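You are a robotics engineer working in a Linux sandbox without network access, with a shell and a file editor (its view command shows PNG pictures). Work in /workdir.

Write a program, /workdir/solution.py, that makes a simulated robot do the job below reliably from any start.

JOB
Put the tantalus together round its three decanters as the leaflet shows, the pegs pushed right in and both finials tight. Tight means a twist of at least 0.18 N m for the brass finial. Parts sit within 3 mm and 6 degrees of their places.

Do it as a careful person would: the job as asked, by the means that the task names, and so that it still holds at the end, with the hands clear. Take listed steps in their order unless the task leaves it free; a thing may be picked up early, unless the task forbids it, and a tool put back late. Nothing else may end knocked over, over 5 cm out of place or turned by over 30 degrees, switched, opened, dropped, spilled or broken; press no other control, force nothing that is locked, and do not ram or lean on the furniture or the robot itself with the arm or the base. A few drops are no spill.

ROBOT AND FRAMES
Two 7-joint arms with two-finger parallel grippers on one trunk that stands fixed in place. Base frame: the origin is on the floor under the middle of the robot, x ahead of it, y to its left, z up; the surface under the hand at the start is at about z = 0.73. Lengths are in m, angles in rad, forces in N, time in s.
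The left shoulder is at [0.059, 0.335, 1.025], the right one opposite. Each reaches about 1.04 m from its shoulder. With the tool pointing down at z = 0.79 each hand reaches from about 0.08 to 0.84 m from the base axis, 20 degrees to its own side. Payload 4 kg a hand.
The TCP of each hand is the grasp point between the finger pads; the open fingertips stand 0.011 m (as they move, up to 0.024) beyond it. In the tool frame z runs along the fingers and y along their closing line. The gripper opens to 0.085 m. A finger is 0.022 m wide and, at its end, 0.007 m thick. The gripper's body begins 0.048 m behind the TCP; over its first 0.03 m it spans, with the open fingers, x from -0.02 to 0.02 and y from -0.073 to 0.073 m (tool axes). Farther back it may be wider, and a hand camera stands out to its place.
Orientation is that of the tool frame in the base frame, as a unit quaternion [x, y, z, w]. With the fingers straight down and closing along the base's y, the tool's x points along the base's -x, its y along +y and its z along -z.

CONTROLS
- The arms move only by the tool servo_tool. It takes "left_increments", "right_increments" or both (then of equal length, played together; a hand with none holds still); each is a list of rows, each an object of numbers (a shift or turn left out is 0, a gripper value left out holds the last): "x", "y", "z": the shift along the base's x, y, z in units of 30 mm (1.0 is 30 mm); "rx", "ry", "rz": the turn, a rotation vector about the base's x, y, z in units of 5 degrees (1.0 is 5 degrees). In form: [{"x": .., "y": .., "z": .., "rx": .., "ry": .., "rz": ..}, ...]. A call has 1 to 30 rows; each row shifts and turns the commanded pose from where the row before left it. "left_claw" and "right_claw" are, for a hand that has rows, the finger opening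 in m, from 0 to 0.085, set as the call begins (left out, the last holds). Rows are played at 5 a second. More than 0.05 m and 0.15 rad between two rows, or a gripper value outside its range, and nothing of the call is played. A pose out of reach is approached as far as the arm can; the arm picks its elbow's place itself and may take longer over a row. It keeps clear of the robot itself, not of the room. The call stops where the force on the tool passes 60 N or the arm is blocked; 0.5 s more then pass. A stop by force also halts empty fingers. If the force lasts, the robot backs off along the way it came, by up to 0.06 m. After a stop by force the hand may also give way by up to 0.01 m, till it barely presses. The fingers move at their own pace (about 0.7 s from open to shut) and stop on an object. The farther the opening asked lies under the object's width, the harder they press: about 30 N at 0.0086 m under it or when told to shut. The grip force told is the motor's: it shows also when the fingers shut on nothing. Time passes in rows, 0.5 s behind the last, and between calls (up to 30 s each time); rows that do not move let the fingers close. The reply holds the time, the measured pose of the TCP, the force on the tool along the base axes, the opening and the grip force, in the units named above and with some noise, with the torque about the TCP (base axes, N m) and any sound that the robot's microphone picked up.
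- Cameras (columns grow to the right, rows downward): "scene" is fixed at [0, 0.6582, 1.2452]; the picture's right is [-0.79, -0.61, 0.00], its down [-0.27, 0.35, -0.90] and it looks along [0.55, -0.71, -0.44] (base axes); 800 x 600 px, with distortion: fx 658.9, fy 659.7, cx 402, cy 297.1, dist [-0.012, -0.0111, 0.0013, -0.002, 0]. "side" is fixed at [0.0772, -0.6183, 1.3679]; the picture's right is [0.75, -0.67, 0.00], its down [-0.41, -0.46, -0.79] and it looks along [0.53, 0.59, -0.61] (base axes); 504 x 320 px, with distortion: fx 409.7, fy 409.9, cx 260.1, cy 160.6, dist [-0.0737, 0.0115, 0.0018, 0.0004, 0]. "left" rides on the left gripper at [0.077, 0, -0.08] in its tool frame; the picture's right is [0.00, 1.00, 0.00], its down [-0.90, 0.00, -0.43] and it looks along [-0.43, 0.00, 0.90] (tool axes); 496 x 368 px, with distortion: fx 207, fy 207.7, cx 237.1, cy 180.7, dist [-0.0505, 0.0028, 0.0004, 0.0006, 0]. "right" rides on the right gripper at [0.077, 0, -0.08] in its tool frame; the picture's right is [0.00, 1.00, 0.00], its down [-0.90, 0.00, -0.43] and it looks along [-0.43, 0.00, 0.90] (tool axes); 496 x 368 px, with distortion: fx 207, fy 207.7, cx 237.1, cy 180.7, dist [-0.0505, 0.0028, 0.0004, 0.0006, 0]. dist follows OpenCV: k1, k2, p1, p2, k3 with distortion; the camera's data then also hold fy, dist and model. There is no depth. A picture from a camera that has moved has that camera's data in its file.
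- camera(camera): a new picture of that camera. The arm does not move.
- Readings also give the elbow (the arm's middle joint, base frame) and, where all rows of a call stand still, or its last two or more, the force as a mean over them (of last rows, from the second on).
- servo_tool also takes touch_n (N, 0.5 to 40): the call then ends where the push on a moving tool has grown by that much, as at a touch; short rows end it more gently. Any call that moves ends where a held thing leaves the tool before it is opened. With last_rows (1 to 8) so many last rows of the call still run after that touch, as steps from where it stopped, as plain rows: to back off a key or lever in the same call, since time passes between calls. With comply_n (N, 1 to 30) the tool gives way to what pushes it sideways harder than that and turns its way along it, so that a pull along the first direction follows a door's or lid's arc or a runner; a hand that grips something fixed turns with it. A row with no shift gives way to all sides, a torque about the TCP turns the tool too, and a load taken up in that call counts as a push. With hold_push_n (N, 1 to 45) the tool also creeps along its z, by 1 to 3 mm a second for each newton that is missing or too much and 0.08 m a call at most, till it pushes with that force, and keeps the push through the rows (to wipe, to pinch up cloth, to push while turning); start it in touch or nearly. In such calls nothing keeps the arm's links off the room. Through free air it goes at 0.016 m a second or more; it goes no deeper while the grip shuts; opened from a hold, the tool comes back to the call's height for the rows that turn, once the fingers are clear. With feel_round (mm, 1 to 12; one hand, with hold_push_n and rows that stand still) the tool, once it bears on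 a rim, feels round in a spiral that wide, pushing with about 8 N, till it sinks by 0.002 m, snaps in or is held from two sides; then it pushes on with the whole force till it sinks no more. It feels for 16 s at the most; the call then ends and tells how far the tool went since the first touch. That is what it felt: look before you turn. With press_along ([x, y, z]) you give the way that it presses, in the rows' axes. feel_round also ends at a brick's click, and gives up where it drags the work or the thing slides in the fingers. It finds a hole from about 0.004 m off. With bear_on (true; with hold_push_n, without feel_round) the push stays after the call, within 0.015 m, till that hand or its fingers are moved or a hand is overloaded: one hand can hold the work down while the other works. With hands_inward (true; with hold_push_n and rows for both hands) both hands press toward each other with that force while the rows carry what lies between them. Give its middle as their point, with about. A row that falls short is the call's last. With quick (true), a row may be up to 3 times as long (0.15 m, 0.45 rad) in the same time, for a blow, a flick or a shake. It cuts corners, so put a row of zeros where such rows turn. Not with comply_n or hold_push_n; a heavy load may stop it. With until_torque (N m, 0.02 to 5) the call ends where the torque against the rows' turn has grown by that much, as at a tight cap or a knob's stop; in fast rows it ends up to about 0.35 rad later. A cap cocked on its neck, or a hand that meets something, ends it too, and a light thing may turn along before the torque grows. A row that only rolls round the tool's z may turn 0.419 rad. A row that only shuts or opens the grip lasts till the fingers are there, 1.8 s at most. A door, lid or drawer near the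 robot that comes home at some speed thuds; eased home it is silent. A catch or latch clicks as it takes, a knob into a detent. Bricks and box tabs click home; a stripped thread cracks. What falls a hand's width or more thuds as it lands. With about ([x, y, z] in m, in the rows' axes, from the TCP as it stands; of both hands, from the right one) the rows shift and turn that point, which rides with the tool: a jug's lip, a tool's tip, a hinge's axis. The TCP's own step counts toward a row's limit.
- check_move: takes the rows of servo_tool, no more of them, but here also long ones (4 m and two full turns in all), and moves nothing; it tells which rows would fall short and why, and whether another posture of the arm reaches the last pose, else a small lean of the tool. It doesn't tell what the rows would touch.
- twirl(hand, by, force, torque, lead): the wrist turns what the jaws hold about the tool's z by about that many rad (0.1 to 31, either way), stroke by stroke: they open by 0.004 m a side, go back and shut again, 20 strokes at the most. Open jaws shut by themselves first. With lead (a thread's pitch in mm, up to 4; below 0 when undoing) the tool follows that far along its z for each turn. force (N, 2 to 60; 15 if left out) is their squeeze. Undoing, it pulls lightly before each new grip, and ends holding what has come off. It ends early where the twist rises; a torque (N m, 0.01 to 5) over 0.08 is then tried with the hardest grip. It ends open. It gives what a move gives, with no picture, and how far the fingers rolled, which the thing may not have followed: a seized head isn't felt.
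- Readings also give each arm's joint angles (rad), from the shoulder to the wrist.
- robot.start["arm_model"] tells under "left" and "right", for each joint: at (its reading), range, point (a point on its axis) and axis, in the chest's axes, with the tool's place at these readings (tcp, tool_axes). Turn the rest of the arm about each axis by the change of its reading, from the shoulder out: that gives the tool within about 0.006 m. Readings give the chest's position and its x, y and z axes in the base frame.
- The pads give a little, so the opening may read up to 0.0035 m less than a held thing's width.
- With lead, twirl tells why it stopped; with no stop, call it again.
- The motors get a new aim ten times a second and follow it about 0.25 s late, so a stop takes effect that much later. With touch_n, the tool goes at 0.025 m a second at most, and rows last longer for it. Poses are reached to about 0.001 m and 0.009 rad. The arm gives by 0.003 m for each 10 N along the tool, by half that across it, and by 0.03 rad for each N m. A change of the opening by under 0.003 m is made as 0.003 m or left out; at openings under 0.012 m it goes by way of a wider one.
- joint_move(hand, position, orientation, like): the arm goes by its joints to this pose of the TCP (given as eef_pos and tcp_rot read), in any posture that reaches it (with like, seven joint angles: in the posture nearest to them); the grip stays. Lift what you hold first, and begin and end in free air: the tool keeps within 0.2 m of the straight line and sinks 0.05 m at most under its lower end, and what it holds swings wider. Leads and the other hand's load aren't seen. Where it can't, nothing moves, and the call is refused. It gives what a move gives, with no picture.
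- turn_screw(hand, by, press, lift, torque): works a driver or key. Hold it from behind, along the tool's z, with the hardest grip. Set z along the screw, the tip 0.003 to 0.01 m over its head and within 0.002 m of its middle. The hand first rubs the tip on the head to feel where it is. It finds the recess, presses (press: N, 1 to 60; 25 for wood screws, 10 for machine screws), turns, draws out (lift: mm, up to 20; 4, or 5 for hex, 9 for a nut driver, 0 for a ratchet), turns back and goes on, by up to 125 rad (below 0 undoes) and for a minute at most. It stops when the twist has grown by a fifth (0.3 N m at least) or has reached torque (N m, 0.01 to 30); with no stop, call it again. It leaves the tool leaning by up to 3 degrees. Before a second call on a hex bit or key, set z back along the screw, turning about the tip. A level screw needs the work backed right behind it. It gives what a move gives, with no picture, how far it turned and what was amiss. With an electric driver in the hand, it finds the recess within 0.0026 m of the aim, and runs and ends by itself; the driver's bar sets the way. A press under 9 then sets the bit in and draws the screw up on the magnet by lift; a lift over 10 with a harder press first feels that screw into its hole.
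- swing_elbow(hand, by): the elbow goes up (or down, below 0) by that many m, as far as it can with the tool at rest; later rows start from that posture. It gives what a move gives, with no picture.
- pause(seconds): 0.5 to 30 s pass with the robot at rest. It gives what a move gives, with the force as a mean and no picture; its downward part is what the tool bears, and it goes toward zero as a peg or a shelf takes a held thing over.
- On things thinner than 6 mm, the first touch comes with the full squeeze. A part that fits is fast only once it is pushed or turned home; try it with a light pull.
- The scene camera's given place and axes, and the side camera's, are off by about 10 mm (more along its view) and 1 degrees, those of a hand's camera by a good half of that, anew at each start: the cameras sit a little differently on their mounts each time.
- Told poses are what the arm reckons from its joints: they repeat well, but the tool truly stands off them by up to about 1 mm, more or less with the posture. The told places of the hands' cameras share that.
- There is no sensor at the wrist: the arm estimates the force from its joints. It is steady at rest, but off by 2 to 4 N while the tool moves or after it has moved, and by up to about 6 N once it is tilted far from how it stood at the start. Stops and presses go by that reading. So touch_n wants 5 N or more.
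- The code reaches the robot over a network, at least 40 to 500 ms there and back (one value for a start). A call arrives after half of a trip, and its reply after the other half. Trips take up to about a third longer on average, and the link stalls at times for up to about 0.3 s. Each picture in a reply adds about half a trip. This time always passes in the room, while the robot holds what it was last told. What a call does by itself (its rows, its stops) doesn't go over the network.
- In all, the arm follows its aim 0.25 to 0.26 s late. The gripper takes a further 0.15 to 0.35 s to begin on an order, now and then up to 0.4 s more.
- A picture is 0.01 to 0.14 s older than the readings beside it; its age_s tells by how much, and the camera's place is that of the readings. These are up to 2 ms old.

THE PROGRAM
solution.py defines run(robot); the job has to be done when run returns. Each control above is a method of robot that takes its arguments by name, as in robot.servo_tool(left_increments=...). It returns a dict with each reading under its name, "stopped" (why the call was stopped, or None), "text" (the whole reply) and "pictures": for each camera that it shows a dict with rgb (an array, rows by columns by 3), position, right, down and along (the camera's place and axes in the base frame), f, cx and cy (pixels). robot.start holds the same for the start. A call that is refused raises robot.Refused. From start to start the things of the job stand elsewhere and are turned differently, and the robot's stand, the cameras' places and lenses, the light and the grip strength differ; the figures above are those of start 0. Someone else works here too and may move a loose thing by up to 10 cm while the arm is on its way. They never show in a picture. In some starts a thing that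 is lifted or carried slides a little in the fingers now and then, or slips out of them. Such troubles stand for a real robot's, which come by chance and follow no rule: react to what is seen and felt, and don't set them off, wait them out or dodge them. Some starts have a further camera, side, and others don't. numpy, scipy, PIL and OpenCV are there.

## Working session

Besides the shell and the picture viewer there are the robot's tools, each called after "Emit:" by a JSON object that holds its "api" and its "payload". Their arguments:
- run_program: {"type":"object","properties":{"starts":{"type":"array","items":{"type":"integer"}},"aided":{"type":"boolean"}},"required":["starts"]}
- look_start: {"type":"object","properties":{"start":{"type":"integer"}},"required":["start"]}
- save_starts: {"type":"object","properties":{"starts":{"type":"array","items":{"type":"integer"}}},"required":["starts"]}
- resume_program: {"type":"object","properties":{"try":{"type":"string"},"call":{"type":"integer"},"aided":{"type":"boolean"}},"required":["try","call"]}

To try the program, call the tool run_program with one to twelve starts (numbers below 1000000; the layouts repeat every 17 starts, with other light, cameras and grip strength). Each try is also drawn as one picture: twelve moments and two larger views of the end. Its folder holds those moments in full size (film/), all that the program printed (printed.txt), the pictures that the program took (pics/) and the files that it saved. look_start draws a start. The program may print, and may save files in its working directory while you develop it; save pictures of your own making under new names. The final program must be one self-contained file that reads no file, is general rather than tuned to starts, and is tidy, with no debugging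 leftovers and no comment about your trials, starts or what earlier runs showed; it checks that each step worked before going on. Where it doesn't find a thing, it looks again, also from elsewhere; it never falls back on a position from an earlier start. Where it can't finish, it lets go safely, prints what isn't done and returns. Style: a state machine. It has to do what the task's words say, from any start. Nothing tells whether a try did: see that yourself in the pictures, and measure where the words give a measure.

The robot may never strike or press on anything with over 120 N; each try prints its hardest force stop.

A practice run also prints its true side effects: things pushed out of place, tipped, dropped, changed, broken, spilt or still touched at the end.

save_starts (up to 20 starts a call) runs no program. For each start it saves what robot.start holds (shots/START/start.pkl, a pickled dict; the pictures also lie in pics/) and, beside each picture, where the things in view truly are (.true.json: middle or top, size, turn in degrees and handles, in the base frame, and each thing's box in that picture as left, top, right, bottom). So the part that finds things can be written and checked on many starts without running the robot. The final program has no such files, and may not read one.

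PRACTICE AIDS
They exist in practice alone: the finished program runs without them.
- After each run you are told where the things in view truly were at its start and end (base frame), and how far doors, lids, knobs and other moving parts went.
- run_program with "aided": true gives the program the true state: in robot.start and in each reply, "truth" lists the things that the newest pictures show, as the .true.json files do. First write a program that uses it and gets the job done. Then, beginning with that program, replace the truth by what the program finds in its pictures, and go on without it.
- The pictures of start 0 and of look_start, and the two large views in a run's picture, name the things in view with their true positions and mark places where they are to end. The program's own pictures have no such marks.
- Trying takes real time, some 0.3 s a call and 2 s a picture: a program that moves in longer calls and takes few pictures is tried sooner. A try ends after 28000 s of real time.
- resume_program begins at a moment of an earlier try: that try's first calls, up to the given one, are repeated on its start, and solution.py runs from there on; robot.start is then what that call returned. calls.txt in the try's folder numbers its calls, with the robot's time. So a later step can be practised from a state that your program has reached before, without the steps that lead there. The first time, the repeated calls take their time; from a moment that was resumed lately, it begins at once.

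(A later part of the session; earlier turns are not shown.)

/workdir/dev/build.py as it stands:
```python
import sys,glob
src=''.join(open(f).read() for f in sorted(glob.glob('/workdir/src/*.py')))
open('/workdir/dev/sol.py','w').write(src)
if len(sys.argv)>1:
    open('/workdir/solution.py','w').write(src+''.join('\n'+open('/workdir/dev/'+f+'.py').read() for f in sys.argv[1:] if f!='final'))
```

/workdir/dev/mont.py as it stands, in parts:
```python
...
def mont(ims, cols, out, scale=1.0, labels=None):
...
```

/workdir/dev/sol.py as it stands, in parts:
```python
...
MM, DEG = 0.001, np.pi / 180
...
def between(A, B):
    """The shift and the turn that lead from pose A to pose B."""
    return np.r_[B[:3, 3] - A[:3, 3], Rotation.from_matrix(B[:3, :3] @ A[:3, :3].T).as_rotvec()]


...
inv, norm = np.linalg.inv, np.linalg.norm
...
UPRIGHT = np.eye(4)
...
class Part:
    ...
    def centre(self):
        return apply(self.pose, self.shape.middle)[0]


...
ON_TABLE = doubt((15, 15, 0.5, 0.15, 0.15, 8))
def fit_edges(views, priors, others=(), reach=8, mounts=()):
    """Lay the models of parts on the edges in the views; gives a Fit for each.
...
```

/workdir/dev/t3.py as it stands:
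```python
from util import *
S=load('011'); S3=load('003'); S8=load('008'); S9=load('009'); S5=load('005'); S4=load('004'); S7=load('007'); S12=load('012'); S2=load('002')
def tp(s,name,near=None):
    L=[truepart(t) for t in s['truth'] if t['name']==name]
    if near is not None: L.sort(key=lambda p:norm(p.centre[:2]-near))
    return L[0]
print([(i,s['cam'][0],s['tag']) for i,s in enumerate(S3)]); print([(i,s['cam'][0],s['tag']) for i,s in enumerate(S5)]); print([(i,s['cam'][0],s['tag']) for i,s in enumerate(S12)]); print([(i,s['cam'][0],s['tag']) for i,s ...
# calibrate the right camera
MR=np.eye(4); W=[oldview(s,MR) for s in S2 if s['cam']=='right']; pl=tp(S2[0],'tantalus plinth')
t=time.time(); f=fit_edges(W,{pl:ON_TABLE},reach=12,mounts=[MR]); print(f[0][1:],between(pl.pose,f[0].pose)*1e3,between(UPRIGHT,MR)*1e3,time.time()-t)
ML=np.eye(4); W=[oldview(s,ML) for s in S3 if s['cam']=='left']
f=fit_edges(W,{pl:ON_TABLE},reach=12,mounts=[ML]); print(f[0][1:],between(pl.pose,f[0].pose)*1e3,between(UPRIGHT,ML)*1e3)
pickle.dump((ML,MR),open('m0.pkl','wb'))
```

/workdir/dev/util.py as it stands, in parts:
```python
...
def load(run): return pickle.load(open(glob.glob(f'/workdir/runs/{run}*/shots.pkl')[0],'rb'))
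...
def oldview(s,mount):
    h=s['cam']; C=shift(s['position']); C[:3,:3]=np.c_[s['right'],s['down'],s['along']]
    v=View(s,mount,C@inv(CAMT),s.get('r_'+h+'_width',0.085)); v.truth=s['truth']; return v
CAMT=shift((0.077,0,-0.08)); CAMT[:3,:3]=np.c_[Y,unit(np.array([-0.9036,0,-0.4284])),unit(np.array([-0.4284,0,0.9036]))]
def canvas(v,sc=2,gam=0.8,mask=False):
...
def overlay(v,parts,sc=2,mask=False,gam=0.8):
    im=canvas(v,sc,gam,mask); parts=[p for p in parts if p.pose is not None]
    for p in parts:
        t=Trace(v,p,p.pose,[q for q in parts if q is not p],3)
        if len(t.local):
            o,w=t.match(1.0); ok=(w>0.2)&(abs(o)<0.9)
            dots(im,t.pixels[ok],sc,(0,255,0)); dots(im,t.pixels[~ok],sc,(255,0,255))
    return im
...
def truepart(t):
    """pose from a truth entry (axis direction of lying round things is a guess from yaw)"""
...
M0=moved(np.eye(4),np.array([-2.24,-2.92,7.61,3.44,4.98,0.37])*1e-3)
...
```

View /workdir/start0/pics/000_scene.png

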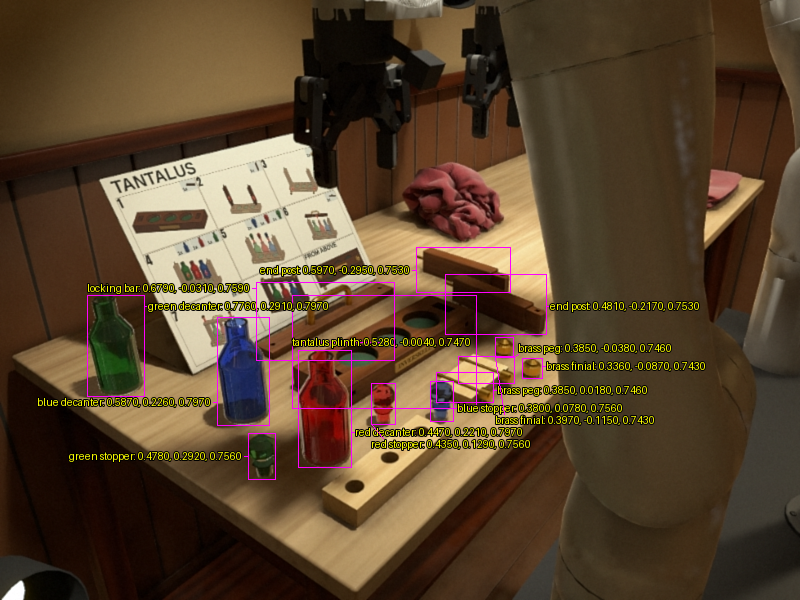

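View /workdir/start0/pics/000_right.png

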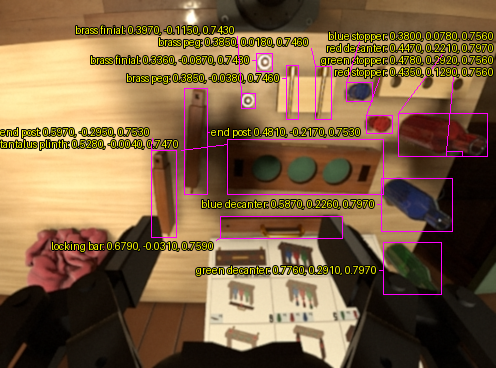

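```bash
cd /workdir && cat dev/base.py && cat dev/mont.py && python3 - <<'E'
import json
for t in json.load(open('shots/0/pics/000_scene.true.json'))['things']: print(t)
E
```

```text
import numpy as np, pickle, os, sys, time
from scipy.spatial.transform import Rotation as Rot
def rot(v): return Rot.from_rotvec(v).as_matrix()
DOWN=np.diag([-1.,1,-1])
def Rz(a): return rot([0,0,a])
def Ry(a): return rot([0,a,0])
def Rx(a): return rot([a,0,0])
D=np.pi/180
UP=np.array([0,0,1.])
np.set_printoptions(suppress=True,precision=4,linewidth=200)
KNOWN=('time','stopped','text','truth','pictures','chest position','chest axes')
class B:
    def __init__(s,robot):
        s.r=robot; s.last=robot.start; s.shots=[]; s.v=True
    def pose(s,h):
        return np.array(s.last[h+'_eef_pos']),Rot.from_quat(s.last[h+'_tcp_rot']).as_matrix()
    def rows(s,h,p,R,step=0.045,astep=0.14):
        p0,R0=s.pose(h)
        dp=np.array(p)-p0; dr=Rot.from_matrix(R@R0.T).as_rotvec()
        n=int(max(1,np.ceil(np.linalg.norm(dp)/step),np.ceil(np.linalg.norm(dr)/astep)))
        a=dp/n/0.03; b=dr/n/(5*D)
        return [dict(x=a[0],y=a[1],z=a[2],rx=b[0],ry=b[1],rz=b[2]) for _ in range(n)]
    def note(s,h,tag=''):
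        ex={k:v for k,v in s.last.items() if k not in KNOWN and not k.startswith(('left_','right_')) and 'joints allow' not in k}
        print(tag,h[0],'t',s.last['time'],'F',s.last[h+'_force'],'M',s.last[h+'_moment'],'w',s.last[h+'_width'],s.last[h+'_finger_force'],(s.last['stopped'] or '')[:70],{k:v for k,v in ex.items() if not k.startswith('stopped')} or '')
    def move(s,h,p,R=None,claw=None,step=0.045,astep=0.14,still=0,tag='',**kw):
        if R is None: R=s.pose(h)[1]
        rows=s.rows(h,p,R,step,astep)+[dict(x=0.0)]*still
        while rows:
            a={h+'_increments':[{k:float(v) for k,v in r.items()} for r in rows[:30]]}
            if claw is not None: a[h+'_claw']=claw
            s.last=s.r.servo_tool(**a,**kw); rows=rows[30:]
            if s.last['stopped']: break
        q,Q=s.pose(h); e=Rot.from_matrix(Q@R.T).as_rotvec()/D
        if tag or s.last['stopped'] or np.linalg.norm(q-p)>0.003 or np.linalg.norm(e)>1.5: s.note(h,f'{tag} err {np.round((q-p)*1e3,1)} {np.round(e,2)}')
        return s.last
    def fine(s,h,p,R,tag='',**kw):
        s.move(h,p,R,still=2,**kw)
        for i in range(3):
            q,Q=s.pose(h)
            if np.linalg.norm(q-p)<0.0004 or np.linalg.norm(q-p)>0.003 or np.linalg.norm(s.last[h+'_force'])>6: break
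            s.move(h,p,R,still=2)
        q,Q=s.pose(h)
        if tag: print(tag,'fine',i,np.round((q-p)*1e3,1),np.round(Rot.from_matrix(Q@R.T).as_rotvec()/D,2))
    def hold(s,h,n=3,claw=None,tag='',**kw):
        a={h+'_increments':[dict(x=0.0)]*n}
        if claw is not None: a[h+'_claw']=claw
        s.last=s.r.servo_tool(**a,**kw)
        if tag: s.note(h,tag+' '+str(s.pose(h)[0]))
    def shot(s,c,tag=''):
        r=s.r.camera(camera=c)
        p=dict(r['pictures'][c]); p['cam']=c; p['tag']=tag; p['truth']=r.get('truth')
        for k in s.last:
            if k.startswith(('left_','right_')): p['r_'+k]=s.last[k]
        s.shots.append(p)
        return r
    def truth(s,name,near=None,show=False):
        L=[t for t in s.last['truth'] if t['name']==name]
        if near is not None: L.sort(key=lambda t:np.linalg.norm(np.array(t['centre'][:2])-near[:2]))
        if show: print('   TRUE',[(t['name'],t['centre'],t['yaw'],t['tilt']) for t in (L if near is None else L[:1])])
        return L[0] if L else None
    def save(s,name='shots.pkl'):
        pickle.dump(s.shots,open(name,'wb'))
    def both(s,T,n=3,still=2,**kw):
        a={}
        for h,(p,R) in T.items():
            p0,R0=s.pose(h); d=(np.array(p)-p0)/n/0.03; r=Rot.from_matrix(R@R0.T).as_rotvec()/n/(5*D)
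            a[h+'_increments']=[dict(zip(('x','y','z','rx','ry','rz'),map(float,np.r_[d,r])))]*n+[dict(x=0.0)]*still
        s.last=s.r.servo_tool(**a,**kw)
        ex={k:v for k,v in s.last.items() if k not in KNOWN and not k.startswith(('left_','right_')) and 'joints allow' not in k}
        print(*[f"{h[0]} e{np.round((s.pose(h)[0]-T[h][0])*1e3,1)} F{s.last[h+'_force']}" for h in T],s.last['stopped'] or '',ex or '',end='')
import sys, cv2, numpy as np
def mont(ims, cols, out, scale=1.0, labels=None):
    ims=[cv2.resize(i,None,fx=scale,fy=scale,interpolation=cv2.INTER_AREA if scale<1 else cv2.INTER_CUBIC) if scale!=1 else i.copy() for i in ims]
    h=max(i.shape[0] for i in ims); w=max(i.shape[1] for i in ims)
    rows=(len(ims)+cols-1)//cols
    M=np.zeros((rows*h,cols*w,3),np.uint8)
    for k,i in enumerate(ims):
        if i.ndim==2: i=cv2.cvtColor(i,cv2.COLOR_GRAY2BGR)
        if labels: cv2.putText(i,str(labels[k]),(4,16),cv2.FONT_HERSHEY_SIMPLEX,0.5,(0,255,255),1)
        M[(k//cols)*h:(k//cols)*h+i.shape[0],(k%cols)*w:(k%cols)*w+i.shape[1]]=i
    cv2.imwrite(out,M)
if __name__=='__main__':
    out,cols,scale=sys.argv[1],int(sys.argv[2]),float(sys.argv[3])
    fs=sys.argv[4:]
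    mont([cv2.imread(f) for f in fs],cols,out,scale,[f[-28:] for f in fs])
{'name': 'tantalus plinth', 'centre': [0.528, -0.004, 0.747], 'size': [0.304, 0.095, 0.034], 'yaw': -93.0, 'tilt': 0, 'foot_top_z': [0.73, 0.764], 'box': [292, 295, 476, 408]}
{'name': 'green decanter', 'centre': [0.776, 0.291, 0.797], 'size': [0.058, 0.058, 0.135], 'yaw': 141.0, 'tilt': 0, 'foot_top_z': [0.73, 0.865], 'box': [87, 295, 144, 396]}
{'name': 'green stopper', 'centre': [0.478, 0.292, 0.756], 'size': [0.03, 0.03, 0.052], 'yaw': -23.0, 'tilt': 0, 'foot_top_z': [0.73, 0.782], 'box': [248, 433, 275, 479]}
{'name': 'red decanter', 'centre': [0.447, 0.221, 0.797], 'size': [0.058, 0.058, 0.135], 'yaw': 5.0, 'tilt': 0, 'foot_top_z': [0.73, 0.865], 'box': [298, 350, 351, 467]}
{'name': 'red stopper', 'centre': [0.435, 0.129, 0.756], 'size': [0.03, 0.03, 0.052], 'yaw': 125.0, 'tilt': 0, 'foot_top_z': [0.73, 0.782], 'box': [371, 383, 395, 424]}
{'name': 'blue decanter', 'centre': [0.587, 0.226, 0.797], 'size': [0.058, 0.058, 0.135], 'yaw': 90.0, 'tilt': 0, 'foot_top_z': [0.73, 0.865], 'box': [217, 317, 269, 425]}
{'name': 'blue stopper', 'centre': [0.38, 0.078, 0.756], 'size': [0.03, 0.03, 0.052], 'yaw': 15.0, 'tilt': 0, 'foot_top_z': [0.73, 0.782], 'box': [430, 381, 453, 421]}
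{'name': 'locking bar', 'centre': [0.679, -0.031, 0.759], 'size': [0.292, 0.038, 0.058], 'yaw': -90.0, 'tilt': 0, 'foot_top_z': [0.73, 0.788], 'box': [256, 282, 394, 360]}
{'name': 'end post', 'centre': [0.481, -0.217, 0.753], 'size': [0.026, 0.046, 0.211], 'yaw': 81.0, 'tilt': 90, 'foot_top_z': [0.73, 0.776], 'box': [445, 274, 546, 334]}
{'name': 'brass peg', 'centre': [0.385, 0.018, 0.746], 'size': [0.015, 0.015, 0.088], 'yaw': 90.0, 'tilt': 90, 'foot_top_z': [0.739, 0.754], 'box': [436, 372, 493, 402]}
{'name': 'end post', 'centre': [0.597, -0.295, 0.753], 'size': [0.026, 0.046, 0.211], 'yaw': 86.0, 'tilt': 90, 'foot_top_z': [0.73, 0.776], 'box': [416, 247, 510, 292]}
{'name': 'brass peg', 'centre': [0.385, -0.038, 0.746], 'size': [0.015, 0.015, 0.088], 'yaw': 90.0, 'tilt': 90, 'foot_top_z': [0.739, 0.754], 'box': [458, 356, 514, 383]}
{'name': 'brass finial', 'centre': [0.336, -0.087, 0.743], 'size': [0.026, 0.026, 0.026], 'yaw': -168.0, 'tilt': 0, 'foot_top_z': [0.73, 0.756], 'box': [522, 358, 542, 378]}
{'name': 'brass finial', 'centre': [0.397, -0.115, 0.743], 'size': [0.026, 0.026, 0.026], 'yaw': -85.0, 'tilt': 0, 'foot_top_z': [0.73, 0.756], 'box': [495, 337, 513, 357]}
```

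```bash
cd /workdir/dev && sed -i "s/v.truth=s\['truth'\]/v.truth=s.get('truth')/; s/-0.9036,0,-0.4284/-0.9023,0,-0.431/; s/-0.4284,0,0.9036/-0.431,0,0.9023/" util.py && sed -i "s/pl=tp(S2\[0\],'tantalus plinth')/pl=tp(S3[0],'tantalus plinth')/" t3.py && python3 t3.py
```

```text
[(0, 'l', 'cal'), (1, 'l', 'cal'), (2, 'l', 'cal'), (3, 'l', 'cal'), (4, 'l', 'cal'), (5, 'l', 'cal'), (6, 'l', 'cal'), (7, 'l', 'cal'), (8, 'l', 'cal'), (9, 'l', 'cal'), (10, 'l', 'cal'), (11, 'l', 'cal'), (12, 'l', 'plinth'), (13, 'l', 'front'), (14, 'l', 'plinth'), (15, 'l', 'front'), (16, 'l', 'plinth'), (17, 'l', 'front'), (18, 'l', 'peg'), (19, 'l', 'fin'), (20, 'l', 'fin'), (21, 'l', 'post'), (22, 'l', 'post'), (23, 'l', 'post'), (24, 'l', 'bar'), (25, 'l', 'bar'), (26, 'l', 'stop'), (27, 'l', 'dec'), (28, 'l', 'dec'), (29, 'l', 'dec'), (30, 'l', 'dec'), (31, 'l', 'fing'), (32, 'l', 'fing'), (33, 'l', 'fing2'), (34, 'l', 'fing'), (35, 'l', 'fing2'), (36, 'l', 'fing'), (37, 'l', 'fing2'), (38, 'l', 'fing'), (39, 'l', 'fing2')]
[(0, 'r', 'pre'), (1, 'r', 'pre'), (2, 'r', 'shut'), (3, 'r', 'held'), (4, 'r', 'after'), (5, 'r', 'pre'), (6, 'r', 'pre'), (7, 'r', 'shut'), (8, 'r', 'held'), (9, 'r', 'after'), (10, 'r', 'pre'), (11, 'r', 'pre'), (12, 'r', 'shut'), (13, 'r', 'held'), (14, 'r', 'after'), (15, 'r', 'pre'), (16, 'r', 'pre'), (17, 'r', 'shut'), (18, 'r', 'at'), (19, 'r', 'in'), (20, 's', ''), (21, 'r', 'after'), (22, 'r', 'pre'), (23, 'r', 'pre'), (24, 'r', 'shut'), (25, 'r', 'at'), (26, 'r', 'in'), (27, 's', ''), (28, 'r', 'after')]
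[(0, 'l', 'st seated'), (1, 'l', 'st seated'), (2, 'r', 'bar seated'), (3, 'r', 'fin'), (4, 'r', 'fin in'), (5, 'r', 'fin over'), (6, 's', '')]
[(0, 'l', ''), (1, 'r', ''), (2, 'r', ''), (3, 'r', ''), (4, 'r', ''), (5, 'r', ''), (6, 'r', ''), (7, 'r', ''), (8, 'r', ''), (9, 'r', ''), (10, 'r', ''), (11, 'l', ''), (12, 'l', ''), (13, 'l', '')]Traceback (most recent call last):
  File "/workdir/dev/t3.py", line 9, in <module>
    MR=np.eye(4); W=[oldview(s,MR) for s in S2 if s['cam']=='right']; pl=tp(S3[0],'tantalus plinth')
                                                                         ~~^^^^^^^^^^^^^^^^^^^^^^^^^
  File "/workdir/dev/t3.py", line 4, in tp
    L=[truepart(t) for t in s['truth'] if t['name']==name]
                            ~^^^^^^^^^
KeyError: 'truth'
```

```bash
cd /workdir/dev && python3 - <<'E'
from util import *
for r in ('002','003','004','005','007','008','009','011','012'):
    S=load(r); print(r,len(S),list(S[0].keys())[:16], [ (s['cam'][0],s['tag']) for s in S] if r in('004','008','009','011') else '')
E
```

```text
002 14 ['position', 'right', 'down', 'along', 'f', 'cx', 'cy', 'fy', 'dist', 'model', 'age_s', 'rgb', 'cam', 'tag', 'r_stopped', 'r_taken'] 
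003 40 ['position', 'right', 'down', 'along', 'f', 'cx', 'cy', 'fy', 'dist', 'model', 'age_s', 'rgb', 'cam', 'tag', 'r_stopped', 'r_taken'] 
004 14 ['position', 'right', 'down', 'along', 'f', 'cx', 'cy', 'fy', 'dist', 'model', 'age_s', 'rgb', 'cam', 'tag', 'truth', 'r_left_eef_pos'] [('r', 'pre'), ('r', 'pre'), ('r', 'pre'), ('r', 'shut'), ('r', 'at'), ('s', ''), ('r', 'in'), ('r', 'pre'), ('r', 'pre'), ('r', 'pre'), ('r', 'shut'), ('r', 'at'), ('s', ''), ('r', 'in')]
005 29 ['position', 'right', 'down', 'along', 'f', 'cx', 'cy', 'fy', 'dist', 'model', 'age_s', 'rgb', 'cam', 'tag', 'truth', 'r_left_eef_pos'] 
007 12 ['position', 'right', 'down', 'along', 'f', 'cx', 'cy', 'fy', 'dist', 'model', 'age_s', 'rgb', 'cam', 'tag', 'truth', 'r_left_eef_pos'] 
008 5 ['position', 'right', 'down', 'along', 'f', 'cx', 'cy', 'fy', 'dist', 'model', 'age_s', 'rgb', 'cam', 'tag', 'truth', 'r_left_eef_pos'] [('r', 'stop'), ('l', 'pre'), ('l', 'pre'), ('l', 'shut'), ('l', 'above')]
009 12 ['position', 'right', 'down', 'along', 'f', 'cx', 'cy', 'fy', 'dist', 'model', 'age_s', 'rgb', 'cam', 'tag', 'truth', 'r_left_eef_pos'] [('l', 'pre'), ('l', 'pre'), ('l', 'shut'), ('l', 'above'), ('l', 'at'), ('l', 'in'), ('l', 'in'), ('l', 'in'), ('l', 'in'), ('l', 'in'), ('l', 'in'), ('s', '')]
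011 22 ['position', 'right', 'down', 'along', 'f', 'cx', 'cy', 'fy', 'dist', 'model', 'age_s', 'rgb', 'cam', 'tag', 'truth', 'r_left_eef_pos'] [('l', 'gap'), ('l', 'dec'), ('l', 'dec'), ('l', 'dec0'), ('l', 'dec in'), ('l', 'dec in'), ('l', 'dec in'), ('l', 'dec over'), ('l', 'dec seated'), ('l', 'dec seated'), ('l', 'st'), ('l', 'st'), ('l', 'st in'), ('l', 'st over'), ('l', 'st seated'), ('l', 'st seated'), ('r', 'bar'), ('r', 'bar'), ('r', 'bar in'), ('r', 'bar over'), ('s', ''), ('r', 'bar seated')]
012 7 ['position', 'right', 'down', 'along', 'f', 'cx', 'cy', 'fy', 'dist', 'model', 'age_s', 'rgb', 'cam', 'tag', 'truth', 'r_left_eef_pos'] 
```

```bash
cd /workdir/dev && cat >> util.py <<'E'
def starttruth(n):
    T={}
    for f in glob.glob(f'/workdir/shots/{n}/pics/*.true.json'):
        for t in json.load(open(f))['things']: T[(t['name'],tuple(t['centre']))]=t
    return list(T.values())
def tp(s,name,near=None):
    L=[truepart(t) for t in (s.get('truth') or starttruth(0)) if t['name']==name]
    if near is not None: L.sort(key=lambda p:norm(p.centre[:2]-near))
    return L[0]
MD=np.repeat((MM,DEG),3)
E
cat > t3.py <<'E'
from util import *
S3=load('003'); S2=load('002')
MR=np.eye(4); W=[oldview(s,MR) for s in S2 if s['cam']=='right']; pl=tp(S3[0],'tantalus plinth')
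t=time.time(); f=fit_edges(W,{pl:ON_TABLE},reach=12,mounts=[MR]); print(f[0][1:],between(pl.pose,f[0].pose)/MD,between(UPRIGHT,MR)/MD,time.time()-t)
pl0=pl.pose; pl.pose=f[0].pose; f=fit_edges(W,{pl:ON_TABLE},reach=3,mounts=[MR]); print(f[0][1:],between(pl0,f[0].pose)/MD,between(UPRIGHT,MR)/MD,time.time()-t)
pl.pose=pl0
ML=np.eye(4); W=[oldview(s,ML) for s in S3 if s['cam']=='left']
f=fit_edges(W,{pl:ON_TABLE},reach=12,mounts=[ML]); print(f[0][1:],between(pl.pose,f[0].pose)/MD,between(UPRIGHT,ML)/MD)
pl.pose=f[0].pose; f=fit_edges(W,{pl:ON_TABLE},reach=3,mounts=[ML]); print(f[0][1:],between(pl0,f[0].pose)/MD,between(UPRIGHT,ML)/MD,between(UPRIGHT,M0)/MD)
pickle.dump((ML,MR),open('m0.pkl','wb'))
pl.pose=f[0].pose
mont([overlay(W[i],[pl],mask=True) for i in (0,5,13,14)],2,'../view/a.png',0.8)
E
python3 t3.py
```

```text
(np.float64(0.8674698795180723), 1162) [-6.45  1.16  0.03 -0.    0.1   0.1 ] [ 0.32 -0.36  2.29  0.3  -0.33  0.15] 0.1147313117980957
(np.float64(0.8678111587982833), 1165) [-7.18  1.32  0.06  0.    0.15  0.1 ] [ 0.49 -0.99  1.96  0.3  -0.33  0.15] 0.20934009552001953
(np.float64(0.939952718676123), 6345) [-0.04  0.36  0.11  0.04  0.24  0.07] [-2.32 -2.51  7.69  0.27  0.34 -0.04]
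(np.float64(0.9397951142631994), 6345) [-0.07  0.36  0.11  0.04  0.29  0.07] [-2.31 -2.5   7.68  0.27  0.34 -0.04] [-2.24 -2.92  7.61  0.2   0.29  0.02]
```

```bash
cd /workdir/dev && cat > t4.py <<'E'
from util import *
S3=load('003'); S2=load('002')
MR=np.eye(4); W=[oldview(s,MR) for s in S2 if s['cam']=='right']; pl=tp(S3[0],'tantalus plinth')
for v in W: print(v.told[:3,3],v.told[:3,2],v.told[:3,0])
f=fit_edges(W,{pl:ON_TABLE},reach=12,mounts=[MR]); pl.pose=f[0].pose
mont([overlay(W[i],[pl],mask=True) for i in (0,3,6,9)],2,'../view/b.png',0.8)
E
python3 t4.py
```

```text
[ 0.44 -0.    0.96] [ 0.43  0.   -0.9 ] [0. 1. 0.]
[ 0.44 -0.12  0.9 ] [ 0.43 -0.01 -0.9 ] [ 0.    1.   -0.01]
[0.44 0.1  0.92] [ 0.43 -0.   -0.9 ] [0. 1. 0.]
[ 0.39 -0.22  0.9 ] [ 0.43  0.   -0.9 ] [-0.  1.  0.]
[ 0.34 -0.22  0.88] [ 0.43 -0.   -0.9 ] [ 0.  1. -0.]
[ 0.49 -0.22  0.9 ] [ 0.43  0.   -0.9 ] [-0.  1.  0.]
[ 0.3  -0.1   0.87] [ 0.43 -0.   -0.9 ] [ 0.  1. -0.]
[ 0.31 -0.01  0.88] [ 0.43  0.   -0.9 ] [0. 1. 0.]
[ 0.58 -0.03  0.94] [ 0.44 -0.   -0.9 ] [ 0.  1. -0.]
[ 0.58 -0.15  0.9 ] [ 0.43 -0.   -0.9 ] [0. 1. 0.]
```

View /workdir/view/b.png

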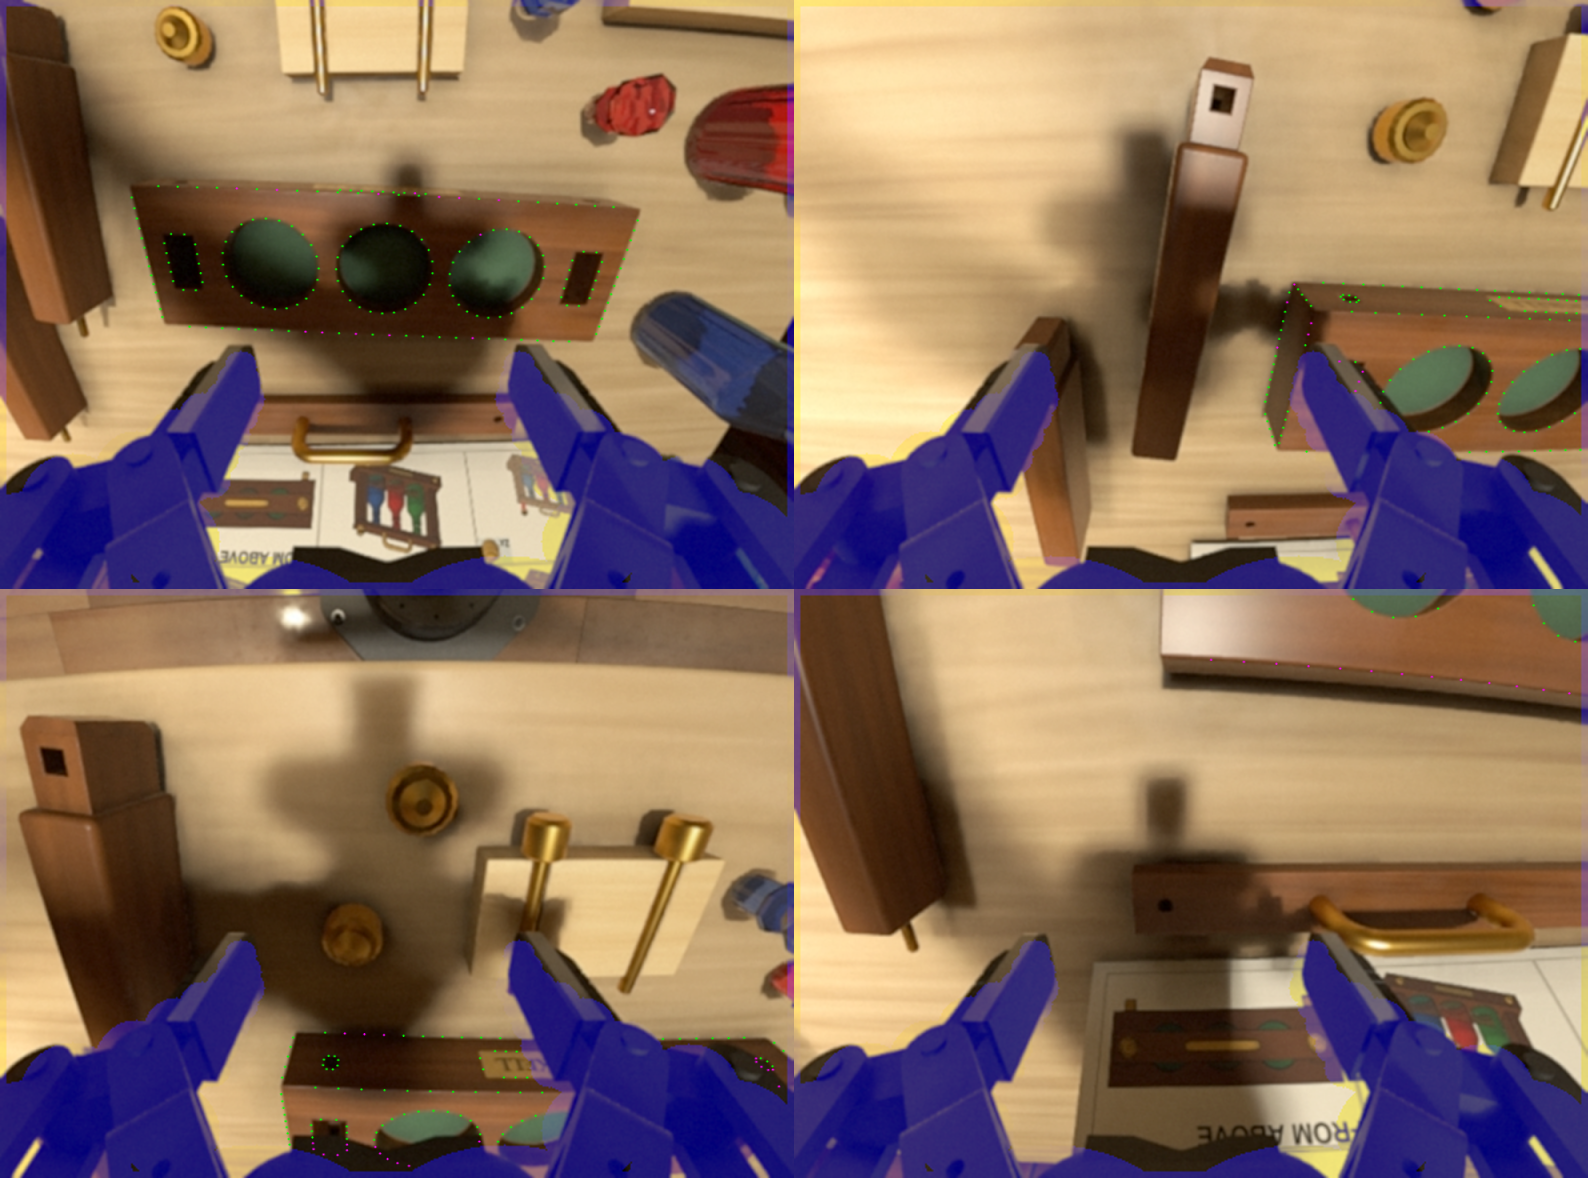

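```bash
cd /workdir && python3 dev/mont.py view/a.png 4 0.8 $(for i in 1 2 3 4 5 6 7 8 9 10 11 12 13 14 15 16; do echo shots/$i/pics/000_right.png; done)
```

```text
(no output)
```

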